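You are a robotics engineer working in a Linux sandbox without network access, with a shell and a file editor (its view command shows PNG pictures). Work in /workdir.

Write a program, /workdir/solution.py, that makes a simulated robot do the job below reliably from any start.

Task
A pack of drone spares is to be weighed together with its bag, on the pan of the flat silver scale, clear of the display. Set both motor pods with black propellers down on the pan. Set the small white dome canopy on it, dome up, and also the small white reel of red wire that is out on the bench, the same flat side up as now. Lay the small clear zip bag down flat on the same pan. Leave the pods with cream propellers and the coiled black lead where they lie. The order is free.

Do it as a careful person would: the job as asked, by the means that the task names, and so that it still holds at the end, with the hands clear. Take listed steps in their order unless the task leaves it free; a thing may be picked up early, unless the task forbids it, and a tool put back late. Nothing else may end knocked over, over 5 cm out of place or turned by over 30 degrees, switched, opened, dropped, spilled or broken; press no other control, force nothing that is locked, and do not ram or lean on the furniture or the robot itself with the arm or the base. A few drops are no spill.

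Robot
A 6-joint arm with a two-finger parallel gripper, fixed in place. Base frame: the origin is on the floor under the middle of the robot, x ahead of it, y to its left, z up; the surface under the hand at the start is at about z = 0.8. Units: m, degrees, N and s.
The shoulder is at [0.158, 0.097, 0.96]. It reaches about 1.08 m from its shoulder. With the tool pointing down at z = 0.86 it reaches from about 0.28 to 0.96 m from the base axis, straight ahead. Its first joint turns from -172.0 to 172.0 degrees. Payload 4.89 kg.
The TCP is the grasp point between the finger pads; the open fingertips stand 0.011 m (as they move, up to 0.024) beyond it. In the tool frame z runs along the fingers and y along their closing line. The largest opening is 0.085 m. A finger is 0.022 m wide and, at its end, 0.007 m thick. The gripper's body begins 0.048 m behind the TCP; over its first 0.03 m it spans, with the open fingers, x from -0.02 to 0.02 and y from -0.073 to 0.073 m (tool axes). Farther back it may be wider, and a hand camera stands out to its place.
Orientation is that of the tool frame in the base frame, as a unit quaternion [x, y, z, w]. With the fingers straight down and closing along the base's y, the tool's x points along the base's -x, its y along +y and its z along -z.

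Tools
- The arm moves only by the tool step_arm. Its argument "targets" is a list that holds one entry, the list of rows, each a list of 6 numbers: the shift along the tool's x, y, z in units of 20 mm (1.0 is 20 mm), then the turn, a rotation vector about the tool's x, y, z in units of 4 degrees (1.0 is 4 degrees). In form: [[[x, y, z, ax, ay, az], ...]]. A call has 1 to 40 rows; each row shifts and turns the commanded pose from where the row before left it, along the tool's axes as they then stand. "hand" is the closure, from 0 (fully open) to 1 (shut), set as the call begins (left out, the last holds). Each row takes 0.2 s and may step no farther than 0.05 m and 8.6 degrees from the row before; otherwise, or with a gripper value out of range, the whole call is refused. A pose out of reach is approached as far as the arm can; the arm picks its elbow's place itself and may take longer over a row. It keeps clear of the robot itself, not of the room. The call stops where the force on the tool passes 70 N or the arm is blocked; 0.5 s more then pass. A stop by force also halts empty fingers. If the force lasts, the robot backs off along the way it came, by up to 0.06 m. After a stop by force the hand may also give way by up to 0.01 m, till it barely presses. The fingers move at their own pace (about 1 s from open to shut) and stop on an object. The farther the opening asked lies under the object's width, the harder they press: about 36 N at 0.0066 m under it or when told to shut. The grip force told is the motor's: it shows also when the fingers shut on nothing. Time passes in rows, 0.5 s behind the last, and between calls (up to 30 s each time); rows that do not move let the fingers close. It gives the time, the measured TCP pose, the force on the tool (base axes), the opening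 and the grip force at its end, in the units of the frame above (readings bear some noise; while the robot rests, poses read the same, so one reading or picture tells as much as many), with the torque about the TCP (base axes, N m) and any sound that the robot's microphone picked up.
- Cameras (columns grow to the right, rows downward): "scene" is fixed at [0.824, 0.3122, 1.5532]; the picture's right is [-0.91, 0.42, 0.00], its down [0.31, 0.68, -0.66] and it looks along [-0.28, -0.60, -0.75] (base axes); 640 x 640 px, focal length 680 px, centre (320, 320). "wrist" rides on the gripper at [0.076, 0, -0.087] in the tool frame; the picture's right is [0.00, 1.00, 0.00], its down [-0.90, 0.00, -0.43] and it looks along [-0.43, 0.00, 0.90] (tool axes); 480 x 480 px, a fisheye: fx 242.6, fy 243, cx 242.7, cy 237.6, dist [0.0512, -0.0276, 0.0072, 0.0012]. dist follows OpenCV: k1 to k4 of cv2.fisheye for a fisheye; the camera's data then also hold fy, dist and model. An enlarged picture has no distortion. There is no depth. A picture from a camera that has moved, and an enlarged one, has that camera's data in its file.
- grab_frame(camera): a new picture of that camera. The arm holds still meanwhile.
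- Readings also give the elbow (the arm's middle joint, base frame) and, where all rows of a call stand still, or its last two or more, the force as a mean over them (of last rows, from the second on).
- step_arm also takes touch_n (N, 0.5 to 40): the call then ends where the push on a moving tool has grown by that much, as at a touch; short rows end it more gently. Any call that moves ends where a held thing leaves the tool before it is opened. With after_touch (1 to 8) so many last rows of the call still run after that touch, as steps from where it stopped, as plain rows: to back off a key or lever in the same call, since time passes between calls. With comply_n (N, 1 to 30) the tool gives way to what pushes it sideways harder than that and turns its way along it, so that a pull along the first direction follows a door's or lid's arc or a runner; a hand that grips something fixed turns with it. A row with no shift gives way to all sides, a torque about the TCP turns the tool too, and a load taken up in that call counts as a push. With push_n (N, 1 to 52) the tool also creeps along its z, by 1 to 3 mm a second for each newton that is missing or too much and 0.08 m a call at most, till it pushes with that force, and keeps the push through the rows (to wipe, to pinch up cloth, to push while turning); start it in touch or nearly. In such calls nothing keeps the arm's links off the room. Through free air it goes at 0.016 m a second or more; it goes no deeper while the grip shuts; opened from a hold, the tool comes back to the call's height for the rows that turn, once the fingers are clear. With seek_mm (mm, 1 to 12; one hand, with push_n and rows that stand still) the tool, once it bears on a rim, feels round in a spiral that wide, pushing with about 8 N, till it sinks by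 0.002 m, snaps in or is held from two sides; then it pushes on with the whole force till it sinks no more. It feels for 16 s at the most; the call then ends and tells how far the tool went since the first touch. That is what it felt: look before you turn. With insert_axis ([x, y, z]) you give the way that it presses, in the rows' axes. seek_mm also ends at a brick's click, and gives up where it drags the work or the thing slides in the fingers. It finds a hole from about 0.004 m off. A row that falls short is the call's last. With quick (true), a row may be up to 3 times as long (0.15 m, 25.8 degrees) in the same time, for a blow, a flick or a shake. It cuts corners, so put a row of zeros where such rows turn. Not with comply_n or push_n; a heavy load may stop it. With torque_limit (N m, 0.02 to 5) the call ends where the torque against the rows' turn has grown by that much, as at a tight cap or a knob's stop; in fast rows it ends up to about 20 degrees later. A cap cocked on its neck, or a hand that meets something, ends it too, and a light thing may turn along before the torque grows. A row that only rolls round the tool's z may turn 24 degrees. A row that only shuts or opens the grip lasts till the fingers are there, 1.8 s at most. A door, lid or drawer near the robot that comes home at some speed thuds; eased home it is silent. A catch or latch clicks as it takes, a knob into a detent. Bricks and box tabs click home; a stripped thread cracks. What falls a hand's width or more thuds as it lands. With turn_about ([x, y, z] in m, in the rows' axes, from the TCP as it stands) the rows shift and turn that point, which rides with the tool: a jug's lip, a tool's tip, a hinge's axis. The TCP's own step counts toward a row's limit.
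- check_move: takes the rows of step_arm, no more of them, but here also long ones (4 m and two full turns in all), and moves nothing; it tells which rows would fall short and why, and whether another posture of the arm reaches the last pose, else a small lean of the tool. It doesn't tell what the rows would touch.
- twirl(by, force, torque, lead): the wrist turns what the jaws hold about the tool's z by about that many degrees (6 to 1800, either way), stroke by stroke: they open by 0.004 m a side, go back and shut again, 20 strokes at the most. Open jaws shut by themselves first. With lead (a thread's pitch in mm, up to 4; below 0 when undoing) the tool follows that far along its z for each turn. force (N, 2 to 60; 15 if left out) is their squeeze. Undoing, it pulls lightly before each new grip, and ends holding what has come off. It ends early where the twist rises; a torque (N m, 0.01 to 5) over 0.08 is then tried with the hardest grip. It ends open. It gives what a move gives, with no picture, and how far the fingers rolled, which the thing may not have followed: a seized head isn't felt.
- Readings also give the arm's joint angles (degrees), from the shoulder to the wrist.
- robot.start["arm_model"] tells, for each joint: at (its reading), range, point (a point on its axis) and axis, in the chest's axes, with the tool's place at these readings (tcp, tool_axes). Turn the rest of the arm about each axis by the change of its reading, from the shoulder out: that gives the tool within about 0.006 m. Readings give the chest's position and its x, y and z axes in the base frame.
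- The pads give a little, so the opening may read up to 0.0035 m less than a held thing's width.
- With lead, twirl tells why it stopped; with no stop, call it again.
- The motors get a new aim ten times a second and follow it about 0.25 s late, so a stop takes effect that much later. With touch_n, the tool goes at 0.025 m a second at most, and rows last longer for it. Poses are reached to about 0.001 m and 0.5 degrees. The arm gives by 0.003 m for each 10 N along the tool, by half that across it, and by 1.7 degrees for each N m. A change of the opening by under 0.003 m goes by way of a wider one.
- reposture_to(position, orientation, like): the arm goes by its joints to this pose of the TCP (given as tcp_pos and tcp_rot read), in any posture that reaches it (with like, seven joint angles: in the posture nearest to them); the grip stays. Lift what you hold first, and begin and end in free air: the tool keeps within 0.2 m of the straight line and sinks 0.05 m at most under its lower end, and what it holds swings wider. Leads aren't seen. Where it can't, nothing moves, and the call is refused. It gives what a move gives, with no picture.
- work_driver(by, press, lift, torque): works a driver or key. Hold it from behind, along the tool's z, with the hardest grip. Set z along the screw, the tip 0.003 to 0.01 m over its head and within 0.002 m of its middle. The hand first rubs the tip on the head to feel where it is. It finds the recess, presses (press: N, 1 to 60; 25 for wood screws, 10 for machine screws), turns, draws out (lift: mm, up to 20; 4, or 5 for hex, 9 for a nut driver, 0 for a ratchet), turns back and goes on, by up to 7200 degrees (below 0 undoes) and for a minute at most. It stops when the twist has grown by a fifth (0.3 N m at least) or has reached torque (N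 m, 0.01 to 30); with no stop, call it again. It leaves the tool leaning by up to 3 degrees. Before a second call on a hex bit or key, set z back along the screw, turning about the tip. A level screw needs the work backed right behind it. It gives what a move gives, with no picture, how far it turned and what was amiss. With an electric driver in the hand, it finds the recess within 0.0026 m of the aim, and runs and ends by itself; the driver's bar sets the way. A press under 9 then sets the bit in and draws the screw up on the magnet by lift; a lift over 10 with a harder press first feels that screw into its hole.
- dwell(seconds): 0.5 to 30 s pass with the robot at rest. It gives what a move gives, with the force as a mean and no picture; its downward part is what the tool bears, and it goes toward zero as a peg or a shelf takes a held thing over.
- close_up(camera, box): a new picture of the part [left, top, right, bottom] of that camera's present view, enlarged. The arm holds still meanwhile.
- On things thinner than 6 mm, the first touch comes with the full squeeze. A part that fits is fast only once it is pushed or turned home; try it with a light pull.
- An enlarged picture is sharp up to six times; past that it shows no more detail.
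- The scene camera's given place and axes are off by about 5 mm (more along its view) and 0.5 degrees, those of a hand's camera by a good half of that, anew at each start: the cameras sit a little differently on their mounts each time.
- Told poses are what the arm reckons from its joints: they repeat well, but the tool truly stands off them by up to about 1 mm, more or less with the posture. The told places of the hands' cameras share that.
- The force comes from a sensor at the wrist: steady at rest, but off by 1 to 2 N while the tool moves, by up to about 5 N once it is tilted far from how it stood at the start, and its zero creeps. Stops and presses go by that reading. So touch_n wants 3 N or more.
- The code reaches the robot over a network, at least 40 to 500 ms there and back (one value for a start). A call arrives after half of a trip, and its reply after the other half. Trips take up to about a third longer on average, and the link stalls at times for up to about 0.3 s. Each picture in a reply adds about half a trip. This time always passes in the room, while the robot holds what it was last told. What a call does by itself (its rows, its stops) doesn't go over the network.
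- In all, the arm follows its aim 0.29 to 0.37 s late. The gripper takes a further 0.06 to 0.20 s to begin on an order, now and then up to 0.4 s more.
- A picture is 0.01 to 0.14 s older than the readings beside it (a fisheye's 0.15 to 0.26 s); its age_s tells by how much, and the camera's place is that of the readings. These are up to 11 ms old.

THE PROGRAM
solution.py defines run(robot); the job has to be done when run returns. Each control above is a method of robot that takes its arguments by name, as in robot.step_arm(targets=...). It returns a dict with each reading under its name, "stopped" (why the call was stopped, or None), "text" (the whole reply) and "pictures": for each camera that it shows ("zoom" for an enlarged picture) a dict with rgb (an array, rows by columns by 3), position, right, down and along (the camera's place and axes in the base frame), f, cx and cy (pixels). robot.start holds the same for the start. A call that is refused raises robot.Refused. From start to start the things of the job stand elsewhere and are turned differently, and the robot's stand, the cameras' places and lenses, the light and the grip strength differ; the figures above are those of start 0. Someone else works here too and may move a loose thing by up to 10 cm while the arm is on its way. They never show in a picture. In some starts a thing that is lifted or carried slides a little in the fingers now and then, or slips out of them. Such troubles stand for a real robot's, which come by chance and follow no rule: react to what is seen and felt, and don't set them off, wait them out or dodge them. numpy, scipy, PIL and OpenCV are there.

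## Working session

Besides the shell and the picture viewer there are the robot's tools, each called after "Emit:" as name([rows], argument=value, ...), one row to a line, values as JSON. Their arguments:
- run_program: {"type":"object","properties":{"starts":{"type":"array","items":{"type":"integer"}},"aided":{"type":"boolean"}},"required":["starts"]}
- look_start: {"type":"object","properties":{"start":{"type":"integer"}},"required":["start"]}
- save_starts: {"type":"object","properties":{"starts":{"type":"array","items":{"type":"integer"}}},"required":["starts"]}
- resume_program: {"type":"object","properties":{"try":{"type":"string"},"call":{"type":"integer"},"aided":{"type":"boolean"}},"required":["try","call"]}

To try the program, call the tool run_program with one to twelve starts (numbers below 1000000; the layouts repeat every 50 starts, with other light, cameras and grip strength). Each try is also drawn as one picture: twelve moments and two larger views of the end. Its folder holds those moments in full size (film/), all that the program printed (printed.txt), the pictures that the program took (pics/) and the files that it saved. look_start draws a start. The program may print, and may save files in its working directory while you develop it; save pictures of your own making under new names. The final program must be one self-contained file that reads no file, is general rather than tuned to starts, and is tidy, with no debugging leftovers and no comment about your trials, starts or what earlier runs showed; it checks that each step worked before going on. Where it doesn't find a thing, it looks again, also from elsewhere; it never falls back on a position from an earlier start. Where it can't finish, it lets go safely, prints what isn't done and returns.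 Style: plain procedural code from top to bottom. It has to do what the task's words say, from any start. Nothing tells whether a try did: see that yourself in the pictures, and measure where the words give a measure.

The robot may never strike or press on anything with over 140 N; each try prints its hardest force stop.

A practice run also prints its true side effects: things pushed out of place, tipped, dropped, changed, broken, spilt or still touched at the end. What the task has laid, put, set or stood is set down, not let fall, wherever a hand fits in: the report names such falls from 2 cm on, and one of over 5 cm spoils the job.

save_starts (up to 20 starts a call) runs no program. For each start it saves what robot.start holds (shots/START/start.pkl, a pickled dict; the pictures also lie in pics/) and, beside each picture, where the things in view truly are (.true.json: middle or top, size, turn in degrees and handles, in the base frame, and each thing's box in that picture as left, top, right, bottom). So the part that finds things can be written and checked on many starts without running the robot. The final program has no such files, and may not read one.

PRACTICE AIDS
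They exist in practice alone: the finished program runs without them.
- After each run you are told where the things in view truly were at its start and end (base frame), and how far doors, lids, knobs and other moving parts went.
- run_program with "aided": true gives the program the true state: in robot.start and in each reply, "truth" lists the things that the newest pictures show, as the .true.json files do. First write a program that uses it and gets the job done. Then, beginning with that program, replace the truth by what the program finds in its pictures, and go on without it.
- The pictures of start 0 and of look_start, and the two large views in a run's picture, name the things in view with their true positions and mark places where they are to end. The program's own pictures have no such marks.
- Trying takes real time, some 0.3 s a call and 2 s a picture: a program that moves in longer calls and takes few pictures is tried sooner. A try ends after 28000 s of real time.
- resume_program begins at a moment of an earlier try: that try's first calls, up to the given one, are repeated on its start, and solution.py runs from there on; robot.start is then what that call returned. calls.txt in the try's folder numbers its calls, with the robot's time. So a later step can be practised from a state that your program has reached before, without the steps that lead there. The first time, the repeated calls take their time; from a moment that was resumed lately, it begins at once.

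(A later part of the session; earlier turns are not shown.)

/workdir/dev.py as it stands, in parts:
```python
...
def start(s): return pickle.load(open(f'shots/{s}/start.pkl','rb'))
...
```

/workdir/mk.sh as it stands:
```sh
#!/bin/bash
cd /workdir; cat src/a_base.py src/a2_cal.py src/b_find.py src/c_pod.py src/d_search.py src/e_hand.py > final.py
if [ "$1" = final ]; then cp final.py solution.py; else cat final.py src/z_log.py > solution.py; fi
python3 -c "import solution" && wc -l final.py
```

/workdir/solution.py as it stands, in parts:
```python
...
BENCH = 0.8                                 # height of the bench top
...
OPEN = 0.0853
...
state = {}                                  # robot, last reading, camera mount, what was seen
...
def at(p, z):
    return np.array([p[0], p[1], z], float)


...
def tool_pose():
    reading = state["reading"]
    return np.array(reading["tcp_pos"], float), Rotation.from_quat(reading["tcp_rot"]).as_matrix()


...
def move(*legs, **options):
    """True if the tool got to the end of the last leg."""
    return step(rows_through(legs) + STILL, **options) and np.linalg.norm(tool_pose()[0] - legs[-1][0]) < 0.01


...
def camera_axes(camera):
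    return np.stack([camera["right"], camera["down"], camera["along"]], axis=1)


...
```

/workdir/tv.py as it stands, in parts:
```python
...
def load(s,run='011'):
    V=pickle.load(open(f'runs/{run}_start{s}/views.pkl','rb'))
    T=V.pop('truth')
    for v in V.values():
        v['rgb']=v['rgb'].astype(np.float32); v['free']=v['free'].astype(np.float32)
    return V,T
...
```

Emit:
run_program(starts=[45,46,47,48,49])

```text
start 45: the program ran to its end; ended at 771 s after 499 calls; force stops 0; side effects: none; picture: runs/029_start45/film.png
truly, at the start (base frame, m): black anticlockwise motor pod middle [0.892, -0.126, 0.818], turned 178.0 degrees; bench scale pan top [0.628, -0.3, 0.818], turned -90.0 degrees; black anticlockwise motor pod middle [0.839, -0.084, 0.821], turned 87.0 degrees; drone canopy middle [0.868, -0.189, 0.809], turned -90.0 degrees; wire reel middle [0.651, -0.651, 0.811], turned -129.0 degrees; zip bag middle [0.617, -0.116, 0.804], its own corners [[0.572, -0.083, 0.805], [0.566, -0.141, 0.806], [0.66, -0.15, 0.804], [0.665, -0.092, 0.805]], 100% lying open; bench scale tare button middle [0.524, -0.355, 0.819], slid to -0.0 (shut 0.0, open 0.002)
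truly, at the end (base frame, m): black anticlockwise motor pod middle [0.671, -0.347, 0.836], turned -86.0 degrees; bench scale pan top [0.628, -0.3, 0.818], turned -90.0 degrees; black anticlockwise motor pod middle [0.672, -0.271, 0.839], turned 51.0 degrees; drone canopy middle [0.649, -0.303, 0.827], turned -19.0 degrees; wire reel middle [0.588, -0.356, 0.829], turned -169.0 degrees; zip bag middle [0.591, -0.275, 0.826], its own corners [[0.62, -0.229, 0.82], [0.572, -0.233, 0.84], [0.566, -0.319, 0.839], [0.608, -0.315, 0.823]], 87% lying open; bench scale tare button middle [0.524, -0.355, 0.819], slid to -0.0 (shut 0.0, open 0.002)
truly, parts that move: bench scale tare button slides from 0 (shut) to 2 (open) mm: -0 at the start, -0 to -0 on the way, -0 at the end; guide cover turns from 0 (shut) to 178 (open) degrees: -0 at the start, -0 to -0 on the way, -0 at the end; propeller turns from 0 (shut) to 360 (open) degrees: 0 at the start, 0 to 0 on the way, 0 at the end; propeller turns from 0 (shut) to 360 (open) degrees: 1.3 at the start, 1.3 to 1.3 on the way, 1.3 at the end; propeller turns from 0 (shut) to 360 (open) degrees: 0 at the start, 0 to 0 on the way, 0 at the end; throttle dial turns from 0 (shut) to 120 (open) degrees: 0 at the start, 0 to 0 on the way, 0 at the end; thrust stand switch turns from 0 (shut) to 24 (open) degrees: 0 at the start, 0 to 0 on the way, 0 at the end; charger mode slider slides from 0 (shut) to 32 (open) mm: 0 at the start, 0 to 0 on the way, 0 at the end
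All five things are on the pan.

start 46: the program ran to its end; ended at 397 s after 232 calls; force stops 0; side effects: none; picture: runs/029_start46/film.png
truly, at the start (base frame, m): black anticlockwise motor pod middle [0.942, -0.126, 0.818], turned 178.0 degrees; bench scale pan top [0.678, -0.3, 0.818], turned -90.0 degrees; black anticlockwise motor pod middle [0.889, -0.084, 0.821], turned 87.0 degrees; drone canopy middle [0.918, -0.189, 0.809], turned -90.0 degrees; wire reel middle [0.55, -0.651, 0.811], turned -54.0 degrees; zip bag middle [0.667, -0.116, 0.804], its own corners [[0.622, -0.083, 0.805], [0.616, -0.141, 0.806], [0.71, -0.15, 0.804], [0.715, -0.092, 0.805]], 100% lying open; arm card middle [0.797, -0.016, 0.804], turned 177.0 degrees; flight hub middle [0.85, 0.2, 0.809], turned -90.0 degrees; guide cover middle [0.86, -0.009, 0.803], turned to -0.0 degrees (shut 0.0, open 178.0); build guide middle [0.86, -0.009, 0.802], turned -86.0 degrees; charging lead middle [0.807, -0.13, 0.801]; USB plug middle [0.818, -0.126, 0.803], turned -124.0 degrees
truly, at the end (base frame, m): black anticlockwise motor pod middle [0.721, -0.342, 0.836], turned -86.0 degrees; bench scale pan top [0.678, -0.3, 0.818], turned -90.0 degrees; black anticlockwise motor pod middle [0.723, -0.272, 0.839], turned 51.0 degrees; drone canopy middle [0.695, -0.299, 0.827], turned -31.0 degrees; wire reel middle [0.63, -0.352, 0.829], turned -74.0 degrees; zip bag middle [0.634, -0.274, 0.825], its own corners [[0.612, -0.326, 0.828], [0.663, -0.315, 0.833], [0.66, -0.227, 0.819], [0.602, -0.232, 0.825]], 95% lying open; arm card middle [0.797, -0.016, 0.804], turned 177.0 degrees; flight hub middle [0.85, 0.2, 0.809], turned -90.0 degrees; guide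 cover middle [0.86, -0.009, 0.803], turned to -0.0 degrees (shut 0.0, open 178.0); build guide middle [0.86, -0.009, 0.802], turned -86.0 degrees; charging lead middle [0.807, -0.13, 0.801]; USB plug middle [0.818, -0.126, 0.803], turned -124.0 degrees
truly, parts that move: guide cover turns from 0 (shut) to 178 (open) degrees: -0 at the start, -0 to -0 on the way, -0 at the end; propeller turns from 0 (shut) to 360 (open) degrees: 0 at the start, 0 to 0 on the way, 0 at the end; propeller turns from 0 (shut) to 360 (open) degrees: 1.3 at the start, 1.3 to 1.3 on the way, 1.3 at the end; throttle dial turns from 0 (shut) to 120 (open) degrees: 0 at the start, 0 to 0 on the way, 0 at the end; charger mode slider slides from 0 (shut) to 32 (open) mm: 0 at the start, 0 to 0 on the way, 0 at the end; thrust stand switch turns from 0 (shut) to 24 (open) degrees: 0 at the start, 0 to 0 on the way, 0 at the end; charger start key slides from 0 (shut) to 2 (open) mm: -0 at the start, -0 to -0 on the way, -0 at the end; bench scale tare button slides from 0 (shut) to 2 (open) mm: -0 at the start, -0 to -0 on the way, -0 at the end
All five things are on the pan.

start 47: the program ran to its end; ended at 404 s after 229 calls; force stops 0; side effects: none; picture: runs/029_start47/film.png
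truly, at the start (base frame, m): black anticlockwise motor pod middle [0.842, -0.026, 0.818], turned 178.0 degrees; bench scale pan top [0.578, -0.2, 0.818], turned -90.0 degrees; black anticlockwise motor pod middle [0.789, 0.016, 0.821], turned 87.0 degrees; drone canopy middle [0.818, -0.089, 0.809], turned -90.0 degrees; wire reel middle [0.647, -0.401, 0.811], turned -14.0 degrees; zip bag middle [0.567, -0.016, 0.804], its own corners [[0.522, 0.017, 0.805], [0.516, -0.041, 0.806], [0.61, -0.05, 0.804], [0.615, 0.008, 0.805]], 100% lying open; bench scale tare button middle [0.474, -0.255, 0.819], slid to -0.0 (shut 0.0, open 0.002); bench scale middle [0.56, -0.2, 0.809], turned -90.0 degrees; arm card middle [0.732, -0.175, 0.801], turned -88.0 degrees; micro plug middle [0.678, -0.044, 0.802], turned -93.0 degrees; throttle dial middle [0.8, -0.37, 0.852], turned to 0.0 degrees (shut 0.0, open 120.0); charging lead middle [0.707, -0.03, 0.801]; USB plug middle [0.718, -0.026, 0.803], turned -124.0 degrees; thrust stand middle [0.83, -0.33, 0.846], turned -90.0 degrees; thrust stand switch middle [0.866, -0.282, 0.841], turned to 0.0 degrees (shut 0.0, open 24.0); white clockwise motor pod middle [0.778, -0.048, 0.816], turned -63.0 degrees
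truly, at the end (base frame, m): black anticlockwise motor pod middle [0.62, -0.248, 0.836], turned -86.0 degrees; bench scale pan top [0.578, -0.2, 0.818], turned -90.0 degrees; black anticlockwise motor pod middle [0.622, -0.172, 0.839], turned 51.0 degrees; drone canopy middle [0.594, -0.201, 0.827], turned -20.0 degrees; wire reel middle [0.532, -0.251, 0.829], turned -34.0 degrees; zip bag middle [0.535, -0.175, 0.825], its own corners [[0.513, -0.226, 0.827], [0.564, -0.215, 0.831], [0.56, -0.128, 0.819], [0.502, -0.132, 0.825]], 95% lying open; bench scale tare button middle [0.474, -0.255, 0.819], slid to -0.0 (shut 0.0, open 0.002); bench scale middle [0.56, -0.2, 0.809], turned -90.0 degrees; propeller middle [0.637, -0.239, 0.823], turned to 1.5 degrees (shut 0.0, open 360.0); propeller middle [0.639, -0.16, 0.823], turned to -0.4 degrees (shut 0.0, open 360.0); arm card middle [0.732, -0.175, 0.801], turned -88.0 degrees; micro plug middle [0.678, -0.044, 0.802], turned -93.0 degrees; throttle dial middle [0.8, -0.37, 0.852], turned to 0.0 degrees (shut 0.0, open 120.0); charging lead middle [0.707, -0.03, 0.801]; USB plug middle [0.718, -0.026, 0.803], turned -124.0 degrees; thrust stand middle [0.83, -0.33, 0.846], turned -90.0 degrees
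truly, parts that move: bench scale tare button slides from 0 (shut) to 2 (open) mm: -0 at the start, -0 to -0 on the way, -0 at the end; throttle dial turns from 0 (shut) to 120 (open) degrees: 0 at the start, 0 to 0 on the way, 0 at the end; thrust stand switch turns from 0 (shut) to 24 (open) degrees: 0 at the start, 0 to 0 on the way, 0 at the end; guide cover turns from 0 (shut) to 178 (open) degrees: -0 at the start, -0 to -0 on the way, -0 at the end; propeller turns from 0 (shut) to 360 (open) degrees: 1.3 at the start, -0.1 to 1.5 on the way, 1.5 at the end; propeller turns from 0 (shut) to 360 (open) degrees: 0 at the start, 0 to 0 on the way, 0 at the end; propeller turns from 0 (shut) to 360 (open) degrees: 1.3 at the start, 1.3 to 1.4 on the way, 1.4 at the end; propeller turns from 0 (shut) to 360 (open) degrees: 0 at the start, 0 to 0 on the way, 0 at the end
All five things are on the pan.

start 48: the program ran to its end; ended at 412 s after 223 calls; force stops 0; side effects: none; picture: runs/029_start48/film.png
truly, at the start (base frame, m): black anticlockwise motor pod middle [0.892, -0.076, 0.818], turned 178.0 degrees; bench scale pan top [0.628, -0.25, 0.818], turned -90.0 degrees; black anticlockwise motor pod middle [0.839, -0.034, 0.821], turned 87.0 degrees; drone canopy middle [0.868, -0.139, 0.809], turned -90.0 degrees; wire reel middle [0.636, -0.519, 0.811], turned 62.0 degrees; zip bag middle [0.616, -0.066, 0.804], its own corners [[0.572, -0.033, 0.805], [0.566, -0.091, 0.806], [0.66, -0.1, 0.804], [0.665, -0.042, 0.805]], 100% lying open; bench scale tare button middle [0.524, -0.305, 0.819], slid to -0.0 (shut 0.0, open 0.002); bench scale middle [0.61, -0.25, 0.809], turned -90.0 degrees; micro plug middle [0.728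, -0.094, 0.802], turned -93.0 degrees; charging lead middle [0.757, -0.08, 0.801]; arm card middle [0.781, -0.225, 0.801], turned -88.0 degrees; USB plug middle [0.768, -0.076, 0.803], turned -124.0 degrees; arm card middle [0.747, 0.034, 0.804], turned 177.0 degrees; white clockwise motor pod middle [0.828, -0.098, 0.816], turned -63.0 degrees; propeller middle [0.836, -0.077, 0.821], turned to 0.0 degrees (shut 0.0, open 360.0)
truly, at the end (base frame, m): black anticlockwise motor pod middle [0.672, -0.296, 0.836], turned -87.0 degrees; bench scale pan top [0.628, -0.25, 0.818], turned -90.0 degrees; black anticlockwise motor pod middle [0.673, -0.222, 0.839], turned 51.0 degrees; drone canopy middle [0.645, -0.249, 0.827], turned -32.0 degrees; wire reel middle [0.582, -0.301, 0.829], turned 82.0 degrees; zip bag middle [0.586, -0.227, 0.824], its own corners [[0.562, -0.278, 0.827], [0.614, -0.268, 0.829], [0.612, -0.179, 0.819], [0.554, -0.184, 0.823]], 96% lying open; bench scale tare button middle [0.524, -0.305, 0.819], slid to -0.0 (shut 0.0, open 0.002); bench scale middle [0.61, -0.25, 0.809], turned -90.0 degrees; propeller middle [0.689, -0.21, 0.823], turned to -0.4 degrees (shut 0.0, open 360.0); propeller middle [0.689, -0.287, 0.823], turned to 1.1 degrees (shut 0.0, open 360.0); micro plug middle [0.728, -0.094, 0.802], turned -93.0 degrees; charging lead middle [0.757, -0.08, 0.801]; arm card middle [0.781, -0.225, 0.801], turned -88.0 degrees; USB plug middle [0.768, -0.076, 0.803], turned -124.0 degrees; arm card middle [0.747, 0.034, 0.804], turned 177.0 degrees; white clockwise motor pod middle [0.828, -0.098, 0.816], turned -63.0 degrees
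truly, parts that move: bench scale tare button slides from 0 (shut) to 2 (open) mm: -0 at the start, -0 to -0 on the way, -0 at the end; propeller turns from 0 (shut) to 360 (open) degrees: 0 at the start, -0.2 to 1.1 on the way, 1.1 at the end; guide cover turns from 0 (shut) to 178 (open) degrees: -0 at the start, -0 to -0 on the way, -0 at the end; propeller turns from 0 (shut) to 360 (open) degrees: 0 at the start, 0 to 0 on the way, 0 at the end; propeller turns from 0 (shut) to 360 (open) degrees: 1.3 at the start, 1.3 to 1.4 on the way, 1.4 at the end; throttle dial turns from 0 (shut) to 120 (open) degrees: 0 at the start, 0 to 0 on the way, 0 at the end; charger mode slider slides from 0 (shut) to 32 (open) mm: 0 at the start, 0 to 0 on the way, 0 at the end; thrust stand switch turns from 0 (shut) to 24 (open) degrees: 0 at the start, 0 to 0 on the way, 0 at the end
All five things are on the pan.

start 49: the program ran to its end; ended at 470 s after 233 calls; force stops 0; side effects: none; picture: runs/029_start49/film.png
truly, at the start (base frame, m): black anticlockwise motor pod middle [0.892, -0.126, 0.818], turned 178.0 degrees; bench scale pan top [0.628, -0.3, 0.818], turned -90.0 degrees; black anticlockwise motor pod middle [0.839, -0.084, 0.821], turned 87.0 degrees; drone canopy middle [0.868, -0.189, 0.809], turned -90.0 degrees; wire reel middle [0.545, -0.672, 0.811], turned -172.0 degrees; zip bag middle [0.617, -0.116, 0.804], its own corners [[0.572, -0.083, 0.805], [0.566, -0.141, 0.806], [0.66, -0.15, 0.804], [0.665, -0.092, 0.805]], 100% lying open; arm card middle [0.747, -0.016, 0.804], turned 177.0 degrees; charging lead middle [0.757, -0.13, 0.801]; guide cover middle [0.81, -0.009, 0.803], turned to -0.0 degrees (shut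 0.0, open 178.0); USB plug middle [0.768, -0.126, 0.803], turned -124.0 degrees; build guide middle [0.81, -0.009, 0.802], turned -86.0 degrees; parts list middle [0.815, -0.011, 0.8], its own corners [[0.737, 0.038, 0.8], [0.744, -0.07, 0.8], [0.894, -0.059, 0.8], [0.886, 0.048, 0.8]], 100% lying open; arm card middle [0.841, -0.019, 0.806], turned 180.0 degrees; arm card middle [0.847, -0.008, 0.804], turned -180.0 degrees; white clockwise motor pod middle [0.828, -0.148, 0.816], turned -63.0 degrees; propeller middle [0.836, -0.127, 0.821], turned to 0.0 degrees (shut 0.0, open 360.0)
truly, at the end (base frame, m): black anticlockwise motor pod middle [0.673, -0.345, 0.836], turned -86.0 degrees; bench scale pan top [0.628, -0.3, 0.818], turned -90.0 degrees; black anticlockwise motor pod middle [0.673, -0.273, 0.839], turned 51.0 degrees; drone canopy middle [0.647, -0.299, 0.827], turned -21.0 degrees; wire reel middle [0.582, -0.352, 0.829], turned 168.0 degrees; zip bag middle [0.586, -0.275, 0.825], its own corners [[0.563, -0.325, 0.827], [0.614, -0.315, 0.832], [0.612, -0.227, 0.819], [0.554, -0.231, 0.825]], 95% lying open; arm card middle [0.747, -0.016, 0.804], turned 177.0 degrees; charging lead middle [0.757, -0.13, 0.801]; guide cover middle [0.81, -0.009, 0.803], turned to -0.0 degrees (shut 0.0, open 178.0); USB plug middle [0.768, -0.126, 0.803], turned -124.0 degrees; build guide middle [0.81, -0.009, 0.802], turned -86.0 degrees; parts list middle [0.815, -0.011, 0.8], its own corners [[0.737, 0.038, 0.8], [0.744, -0.07, 0.8], [0.894, -0.059, 0.8], [0.886, 0.048, 0.8]], 100% lying open; arm card middle [0.841, -0.018, 0.806], turned 180.0 degrees; arm card middle [0.847, -0.008, 0.804], turned -180.0 degrees; propeller middle [0.69, -0.26, 0.823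], turned to -0.5 degrees (shut 0.0, open 360.0); white clockwise motor pod middle [0.828, -0.148, 0.816], turned -63.0 degrees
truly, parts that move: guide cover turns from 0 (shut) to 178 (open) degrees: -0 at the start, -0 to -0 on the way, -0 at the end; propeller turns from 0 (shut) to 360 (open) degrees: 0 at the start, -0.5 to 1.3 on the way, -0.5 at the end; propeller turns from 0 (shut) to 360 (open) degrees: 0 at the start, 0 to 0 on the way, 0 at the end; propeller turns from 0 (shut) to 360 (open) degrees: 1.3 at the start, 1.3 to 1.3 on the way, 1.3 at the end; propeller turns from 0 (shut) to 360 (open) degrees: 0 at the start, 0 to 0 on the way, 0 at the end; throttle dial turns from 0 (shut) to 120 (open) degrees: 0 at the start, 0 to 0 on the way, 0 at the end; thrust stand switch turns from 0 (shut) to 24 (open) degrees: 0 at the start, 0 to 0 on the way, 0 at the end; charger mode slider slides from 0 (shut) to 32 (open) mm: 0 at the start, 0 to 0 on the way, 0 at the end
All five things are on the pan.
```

```bash
cd /workdir; ls runs/028_start40 runs/028_start40/film; ls runs/028_start40/pics | wc -l; ls runs/028_start40/pics | tail -4; head -5 runs/028_start40/calls.txt; python3 -c "
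import cv2; print(cv2.imread('runs/028_start40/film.png').shape)"
```

```text
runs/028_start40:
calls.txt
film
film.png
pics
printed.txt
solution.py

runs/028_start40/film:
00_0s.png
01_28s.png
02_60s.png
03_85s.png
04_112s.png
05_145s.png
06_188s.png
07_244s.png
08_305s.png
09_392s.png
10_497s.png
11_594s.png
200
320_zoom.json
320_zoom.png
322_zoom.json
322_zoom.png
1 1.8 s step_arm
2 2.2 s close_up
3 3.0 s close_up
4 5.8 s step_arm
5 6.3 s close_up
(1000, 1280, 3)
```

```bash
cd /workdir; cmp solution.py runs/029_start45/solution.py && echo unchanged; python3 - <<'E'
import cv2,glob,json,numpy as np,os
ims=[]
for r in sorted(glob.glob('runs/028_*')+glob.glob('runs/029_*')):
    p=sorted(glob.glob(r+'/pics/*_zoom.png'))
    print(r,len(p),os.path.basename(p[0]),os.path.basename(p[-1]))
    im=cv2.resize(cv2.imread(p[-3]),(330,330)); cv2.putText(im,r[-2:],(5,25),0,0.9,(0,255,255),2); ims.append(im)
while len(ims)%4: ims.append(ims[0]*0)
cv2.imwrite('v/ends.png',np.vstack([np.hstack(ims[i:i+4]) for i in range(0,len(ims),4)]))
E
cut -d' ' -f4- runs/029_start45/calls.txt | sort | uniq -c
```

```text
unchanged
runs/028_start40 98 002_zoom.png 322_zoom.png
runs/028_start41 89 002_zoom.png 270_zoom.png
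runs/028_start42 88 002_zoom.png 261_zoom.png
runs/028_start43 89 002_zoom.png 280_zoom.png
runs/028_start44 118 002_zoom.png 347_zoom.png
runs/029_start45 218 002_zoom.png 544_zoom.png
runs/029_start46 88 002_zoom.png 264_zoom.png
runs/029_start47 86 002_zoom.png 263_zoom.png
runs/029_start48 86 002_zoom.png 258_zoom.png
runs/029_start49 88 002_zoom.png 270_zoom.png
    218 close_up
    281 step_arm
```

View /workdir/v/ends.png

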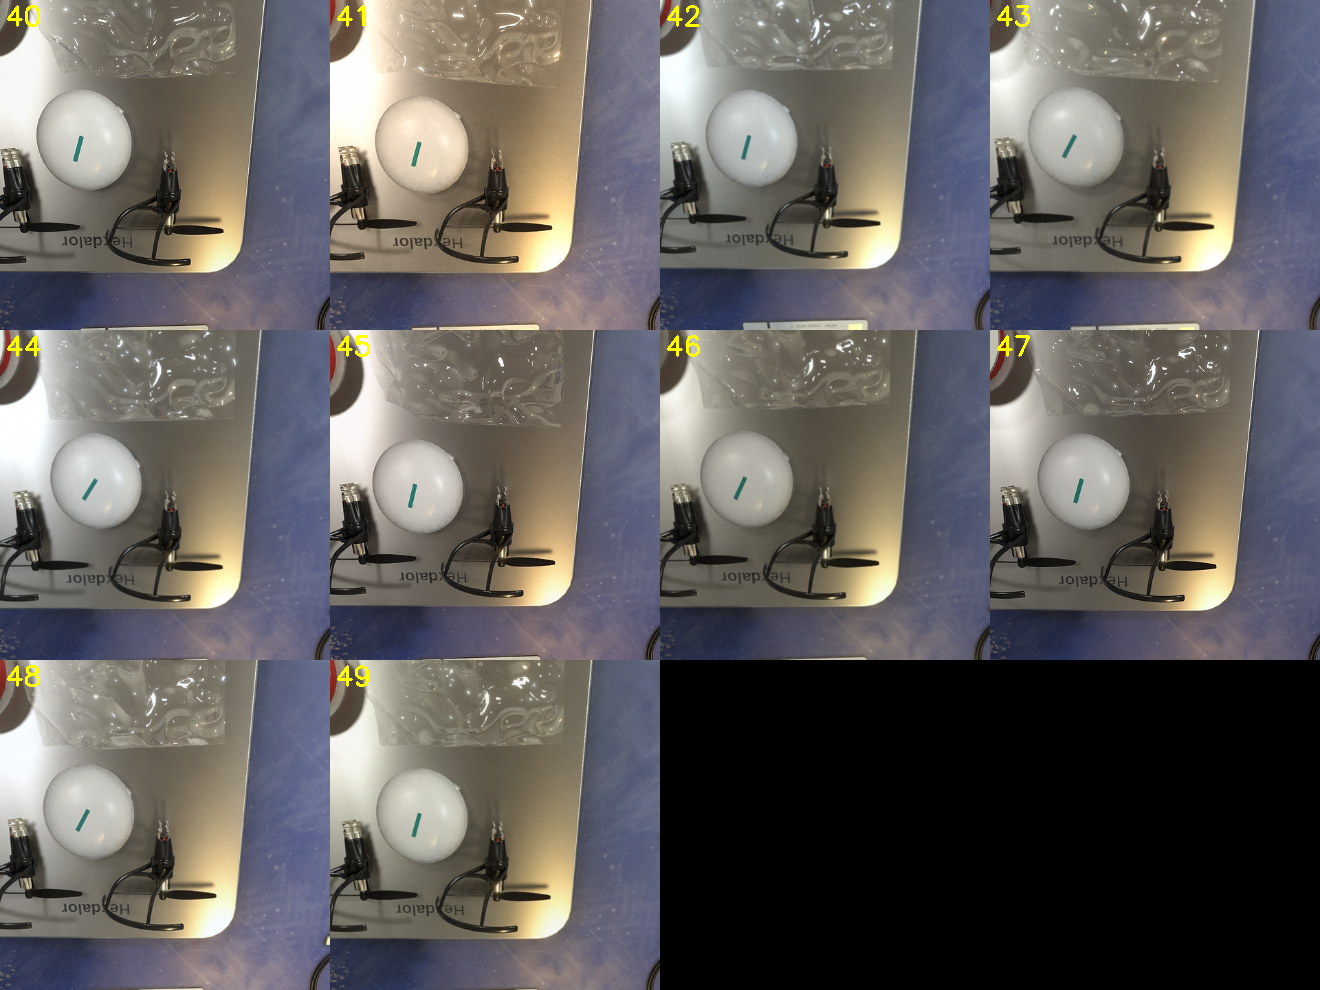

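View /workdir/runs/029_start45/film.png

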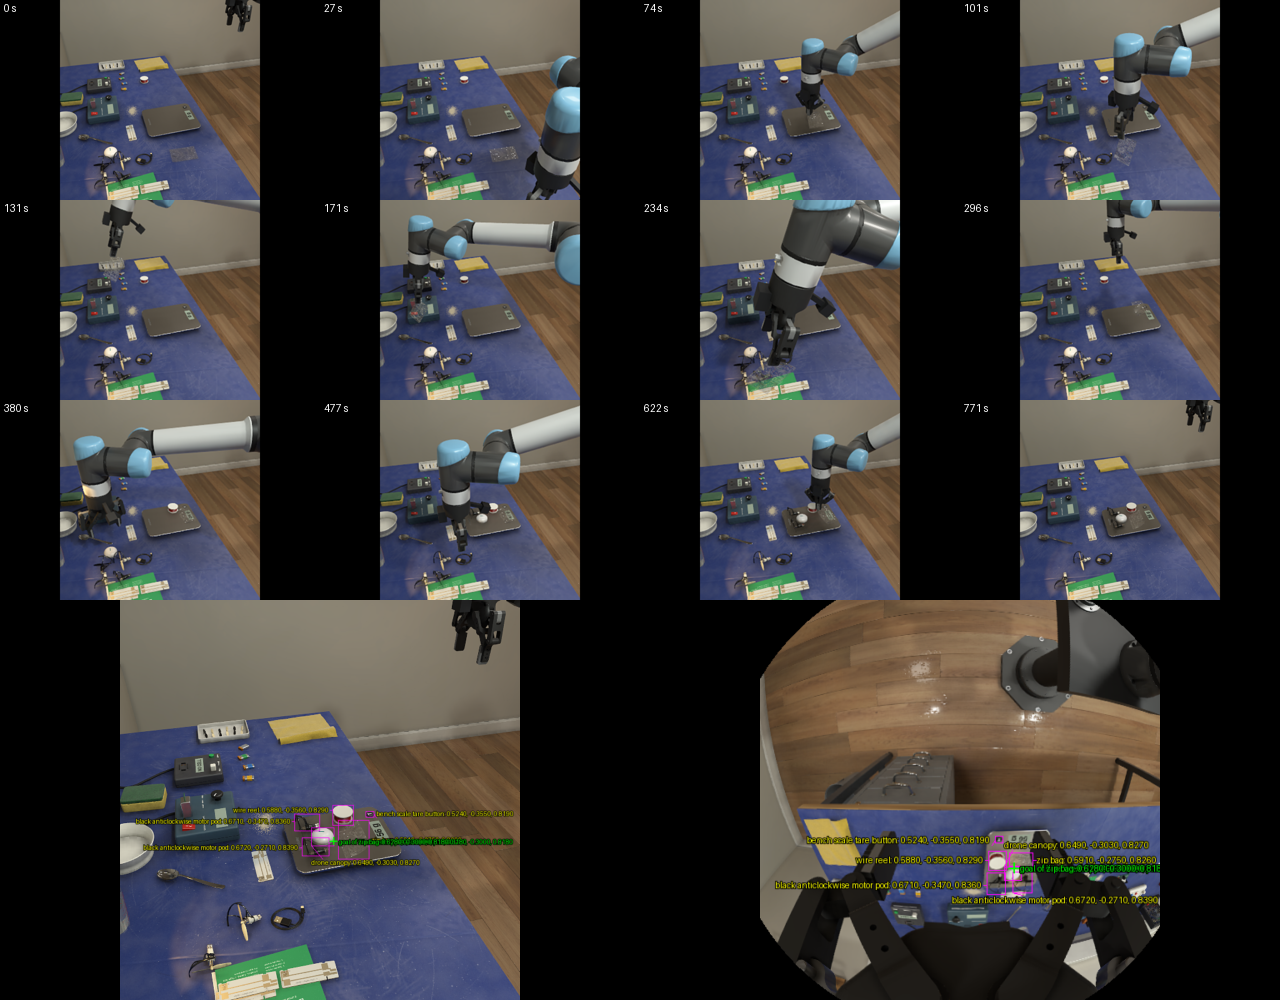

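```bash
cd /workdir; ls runs/029_start45/film; sed -n '34,58p' runs/029_start45/calls.txt | tr '\n' ';'; echo; python3 - <<'E'
import cv2,glob,json,numpy as np,os
r='runs/029_start45'
calls=[l.split() for l in open(r+'/calls.txt') if l[0].isdigit()]
T=[float(c[1]) for c in calls if c[3]=='close_up']
P=sorted(glob.glob(r+'/pics/*_zoom.png'))
out=[]
for i,(t,p) in enumerate(zip(T,P)):
    j=json.load(open(p.replace('.png','.json')))
    if 60<t<100 or 225<t<330: out.append('%d:%.0fs%s'%(i,t,np.round(j['position'],2).tolist()))
print(' '.join(out))
ims=[]
for i in [k for k,t in enumerate(T) if t>70][:6]:
    im=cv2.resize(cv2.imread(P[i]),(400,400)); cv2.putText(im,'%.0f'%T[i],(5,25),0,0.9,(0,255,255),2); ims.append(im)
for n in ('02','03','04'):
    f=cv2.imread(glob.glob(r+'/film/%s_*'%n)[0]); ims.append(f[:,120:520])
cv2.imwrite('v/a.png',np.vstack([np.hstack(ims[i:i+3]) for i in range(0,len(ims),3)]))
E
```

```text
00_0s.png
01_27s.png
02_74s.png
03_101s.png
04_131s.png
05_171s.png
06_234s.png
07_296s.png
08_380s.png
09_477s.png
10_622s.png
11_771s.png
34 50.9 s close_up;35 56.2 s step_arm;36 56.3 s close_up;37 59.1 s step_arm;38 60.6 s step_arm;39 62.4 s step_arm;40 63.4 s step_arm;41 65.7 s step_arm;42 66.8 s step_arm;43 74.5 s step_arm;44 76.2 s step_arm;45 77.3 s step_arm;46 79.2 s step_arm;47 81.5 s step_arm;48 82.8 s step_arm;49 84.9 s step_arm;50 85.0 s close_up;51 86.4 s step_arm;52 86.4 s close_up;53 88.2 s step_arm;54 88.3 s close_up;55 92.8 s step_arm;56 92.9 s close_up;57 94.5 s step_arm;58 94.6 s close_up;
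21:85s[0.55, -0.28, 1.04] 22:86s[0.52, -0.35, 1.04] 23:88s[0.52, -0.21, 1.04] 24:93s[0.51, -0.33, 1.1] 25:95s[0.52, -0.23, 1.1] 26:98s[0.6, -0.17, 1.02] 27:99s[0.54, -0.21, 1.02] 86:230s[0.4, 0.06, 1.19] 87:230s[0.4, 0.06, 1.19] 88:232s[0.64, 0.06, 1.19] 89:232s[0.64, 0.06, 1.19] 90:234s[0.71, 0.06, 1.15] 91:234s[0.71, 0.06, 1.15] 92:238s[0.71, -0.42, 1.15] 93:238s[0.71, -0.42, 1.15] 94:240s[0.64, -0.42, 1.19] 95:240s[0.64, -0.42, 1.19] 96:242s[0.4, -0.42, 1.19] 97:242s[0.4, -0.42, 1.19] 98:248s[0.49, -0.27, 1.04] 99:250s[0.42, -0.31, 1.04] 100:252s[0.5, -0.19, 1.04] 101:257s[0.81, 0.04, 1.02] 102:258s[0.74, 0.0, 1.02] 103:260s[0.82, 0.12, 1.02] 104:266s[0.36, -0.6, 1.02] 105:268s[0.3, -0.64, 1.02] 106:269s[0.38, -0.53, 1.02] 107:273s[0.54, -0.3, 1.09] 108:281s[0.6, -0.64, 1.01] 109:283s[0.56, -0.71, 1.0] 110:284s[0.58, -0.58, 1.02] 111:286s[0.68, -0.54, 1.06] 112:289s[0.56, -0.74, 1.04] 113:290s[0.65, -0.64, 1.04] 114:293s[0.55, -0.44, 1.07] 115:294s[0.64, -0.34, 1.07] 116:296s[0.53, -0.56, 1.07] 117:298s[0.62, -0.46, 1.07] 118:300s[0.51, -0.24, 1.07] 119:305s[0.6, -0.59, 1.01]
```

View /workdir/v/a.png

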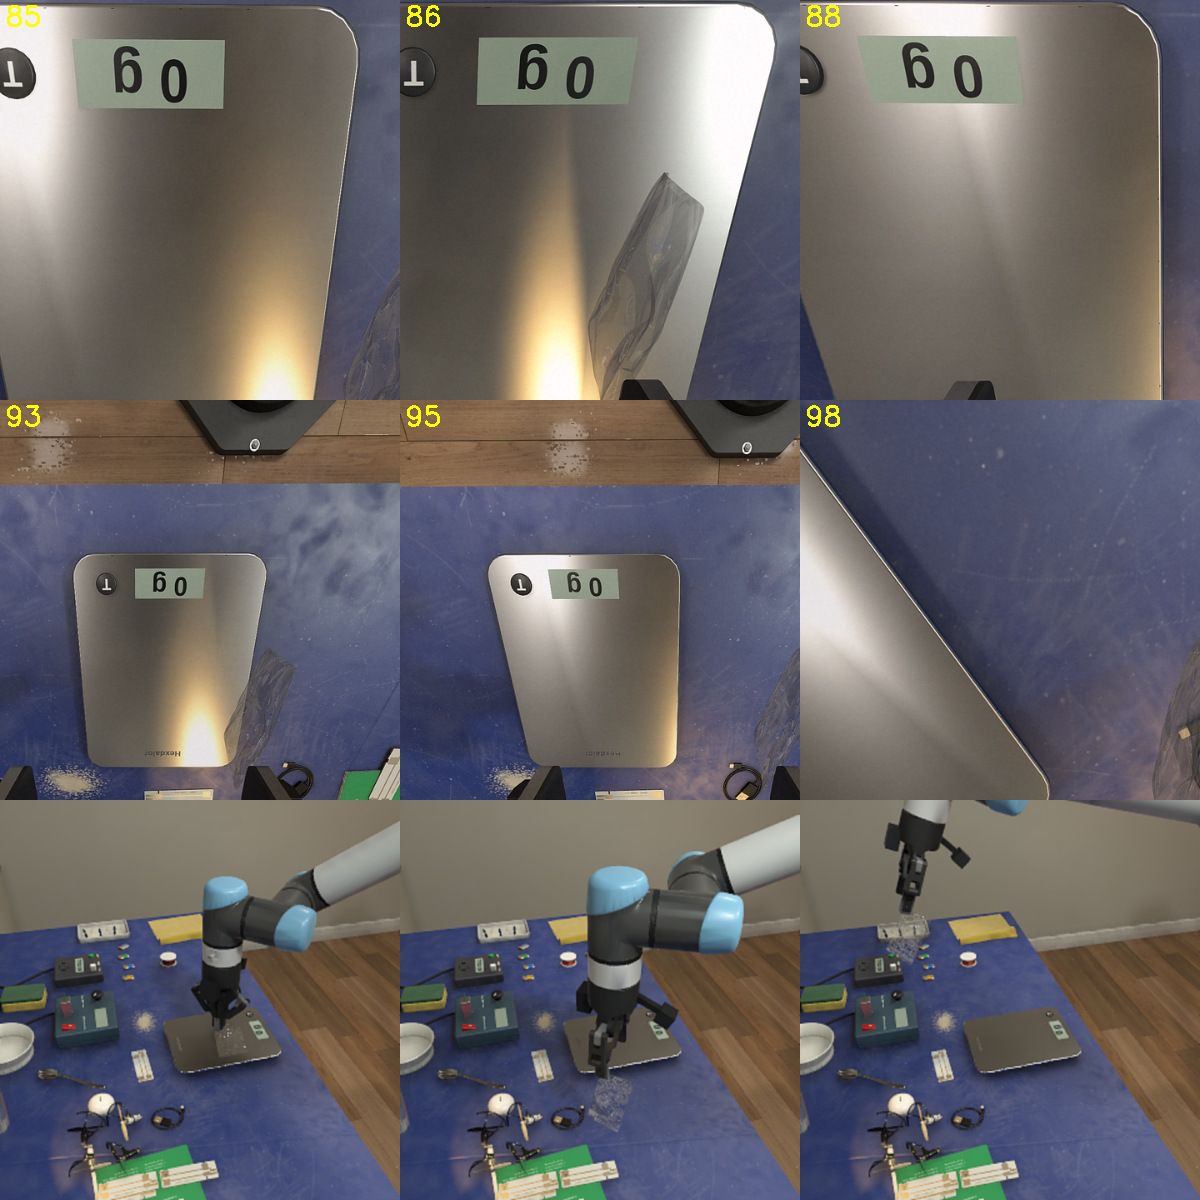

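```bash
cd /workdir; cp solution.py solution_v29.py; cp -r src src_bak_v29
python3 - <<'E'
import cv2,glob,json,numpy as np,os
r='runs/029_start45'
calls=[l.split() for l in open(r+'/calls.txt') if l[0].isdigit()]
T=[float(c[1]) for c in calls if c[3]=='close_up']
P=sorted(glob.glob(r+'/pics/*_zoom.png'))
ims=[]
for i in [94,96,97,98,99,100,102,105,107,114,115,118]:
    im=cv2.resize(cv2.imread(P[i]),(300,300)); cv2.putText(im,'%.0f'%T[i],(5,25),0,0.9,(0,255,255),2); ims.append(im)
cv2.imwrite('v/a.png',np.vstack([np.hstack(ims[i:i+4]) for i in range(0,len(ims),4)]))
E
./mk.sh final; cat >> solution.py <<'E'

def run(robot):
    from PIL import Image
    print(robot.start['text'])
    r = robot.grab_frame(camera='wrist'); Image.fromarray(np.uint8(r['pictures']['wrist']['rgb'])).save('w0.png')
    r = robot.close_up(camera='wrist', box=[170, 200, 330, 360]); Image.fromarray(np.uint8(r['pictures']['zoom']['rgb'])).save('w1.png')
    state.update(robot=robot, reading=robot.start)
    here, frame = tool_pose()
    move((at(here, BENCH + 0.15), frame, 0.02), gap=OPEN)
    r = robot.grab_frame(camera='wrist'); Image.fromarray(np.uint8(r['pictures']['wrist']['rgb'])).save('w2.png')
    for t in r.get('truth', []):
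        if 'bag' in t['name']: print(t)
    print(tool_pose())
    r = robot.close_up(camera='wrist', box=[270, 220, 390, 340]); Image.fromarray(np.uint8(r['pictures']['zoom']['rgb'])).save('w3.png')
    c = robot.grab_frame(camera='scene')['pictures']['scene']
    l = (tool_pose()[0] - [0, 0, 0.03] - c['position']) @ camera_axes(c); u, v = l[:2] / l[2] * c['f'] + [c['cx'], c['cy']]
    r = robot.close_up(camera='scene', box=[int(u - 60), int(v - 60), int(u + 60), int(v + 60)]); Image.fromarray(np.uint8(r['pictures']['zoom']['rgb'])).save('w4.png')
E
```

```text
1090 final.py
```

View /workdir/v/a.png

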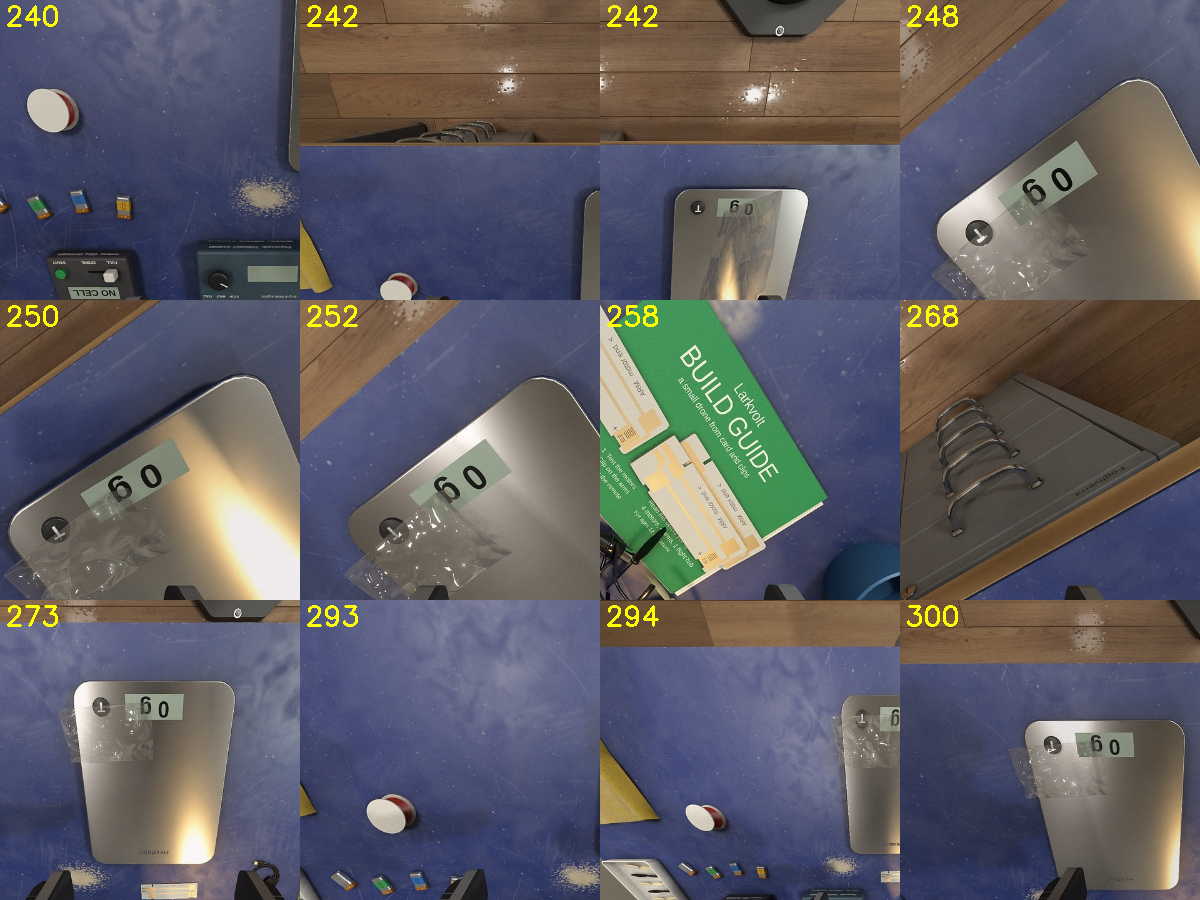

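Emit:
resume_program(try="029_start45", call=48, aided=true)

```text
start 45: the program ran to its end; ended at 86 s after 7 calls; force stops 0; side effects: zip bag is still touched; picture: runs/030_start45/film.png
truly, at the start (base frame, m): black anticlockwise motor pod middle [0.892, -0.126, 0.818], turned 178.0 degrees; bench scale pan top [0.628, -0.3, 0.818], turned -90.0 degrees; black anticlockwise motor pod middle [0.839, -0.084, 0.821], turned 87.0 degrees; drone canopy middle [0.868, -0.189, 0.809], turned -90.0 degrees; wire reel middle [0.651, -0.651, 0.811], turned -129.0 degrees; zip bag middle [0.617, -0.116, 0.804], its own corners [[0.572, -0.083, 0.805], [0.566, -0.141, 0.806], [0.66, -0.15, 0.804], [0.665, -0.092, 0.805]], 100% lying open; bench scale tare button middle [0.524, -0.355, 0.819], slid to -0.0 (shut 0.0, open 0.002)
truly, at the end (base frame, m): black anticlockwise motor pod middle [0.892, -0.126, 0.818], turned 178.0 degrees; bench scale pan top [0.628, -0.3, 0.818], turned -90.0 degrees; black anticlockwise motor pod middle [0.839, -0.084, 0.821], turned 87.0 degrees; drone canopy middle [0.868, -0.189, 0.809], turned -90.0 degrees; wire reel middle [0.651, -0.651, 0.811], turned -129.0 degrees; zip bag middle [0.561, -0.284, 0.9], its own corners [[0.536, -0.309, 0.942], [0.584, -0.29, 0.945], [0.588, -0.26, 0.859], [0.532, -0.276, 0.854]], 35% lying open; bench scale middle [0.61, -0.3, 0.809], turned -90.0 degrees; bench scale tare button middle [0.524, -0.355, 0.819], slid to -0.0 (shut 0.0, open 0.002); arm card middle [0.782, -0.274, 0.801], turned -88.0 degrees; micro plug middle [0.728, -0.144, 0.802], turned -93.0 degrees; charging lead middle [0.757, -0.13, 0.801]; USB plug middle [0.768, -0.126, 0.803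], turned -124.0 degrees; throttle dial middle [0.85, -0.47, 0.852], turned to 0.0 degrees (shut 0.0, open 120.0); white clockwise motor pod middle [0.828, -0.148, 0.816], turned -63.0 degrees; propeller middle [0.836, -0.127, 0.821], turned to 0.0 degrees (shut 0.0, open 360.0); thrust stand middle [0.88, -0.43, 0.846], turned -90.0 degrees
truly, parts that move: bench scale tare button slides from 0 (shut) to 2 (open) mm: -0 at the start, -0 to -0 on the way, -0 at the end; guide cover turns from 0 (shut) to 178 (open) degrees: -0 at the start, -0 to -0 on the way, -0 at the end; propeller turns from 0 (shut) to 360 (open) degrees: 0 at the start, 0 to 0 on the way, 0 at the end; propeller turns from 0 (shut) to 360 (open) degrees: 1.3 at the start, 1.3 to 1.3 on the way, 1.3 at the end; propeller turns from 0 (shut) to 360 (open) degrees: 0 at the start, 0 to 0 on the way, 0 at the end; throttle dial turns from 0 (shut) to 120 (open) degrees: 0 at the start, 0 to 0 on the way, 0 at the end; thrust stand switch turns from 0 (shut) to 24 (open) degrees: 0 at the start, 0 to 0 on the way, 0 at the end; charger mode slider slides from 0 (shut) to 32 (open) mm: 0 at the start, 0 to 0 on the way, 0 at the end
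time_s: 82.8
tcp_pos: [0.6096, -0.3141, 0.9247]
tcp_rot: [-0.381, 0.925, -0.001, -0.002]
ft_force: [0.6, -0.1, -0.2]
torque: [0.03, 0.09, -0.03]
finger_gap: 0.0127
grip_force: 0.0
joint angles: [-41.9, 23.8, 0.0, 93.8, 117.6, 90.2, -86.7]
elbow: [0.193, -0.109, 1.3492]
joints allow a turn about the tool's z of: [260.0, -80.0]
chest position: [-0.0, 0.0, 0.9599]
chest axes: [[1.0, 0.0, 0.0], [0.0, 1.0, 0.0], [0.0, 0.0, 1.0]]
{'name': 'zip bag', 'centre': [0.559, -0.281, 0.901], 'corners': [[0.584, -0.291, 0.944], [0.584, -0.255, 0.861], [0.528, -0.271, 0.858], [0.535, -0.309, 0.944]], 'top_z': 0.944, 'own_corners': [[0.535, -0.309, 0.944], [0.584, -0.291, 0.944], [0.584, -0.255, 0.861], [0.528, -0.271, 0.858]], 'lies_open': 0.41}
(array([ 0.6096, -0.3139,  0.95  ]), array([[-7.09905465e-01, -7.04296901e-01, -3.25742338e-04],
       [-7.04288907e-01,  7.09899470e-01, -4.45847335e-03],
       [ 3.37133328e-03, -2.93567788e-03, -9.99990008e-01]]))
```

```bash
cd /workdir; python3 - <<'E'
import cv2,numpy as np
ims=[cv2.resize(cv2.imread('runs/030_start45/w%d.png'%i),(440,440)) for i in range(5)]; ims.append(ims[0]*0)
cv2.imwrite('v/a.png',np.vstack([np.hstack(ims[:3]),np.hstack(ims[3:])]))
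E
```

```text
(no output)
```

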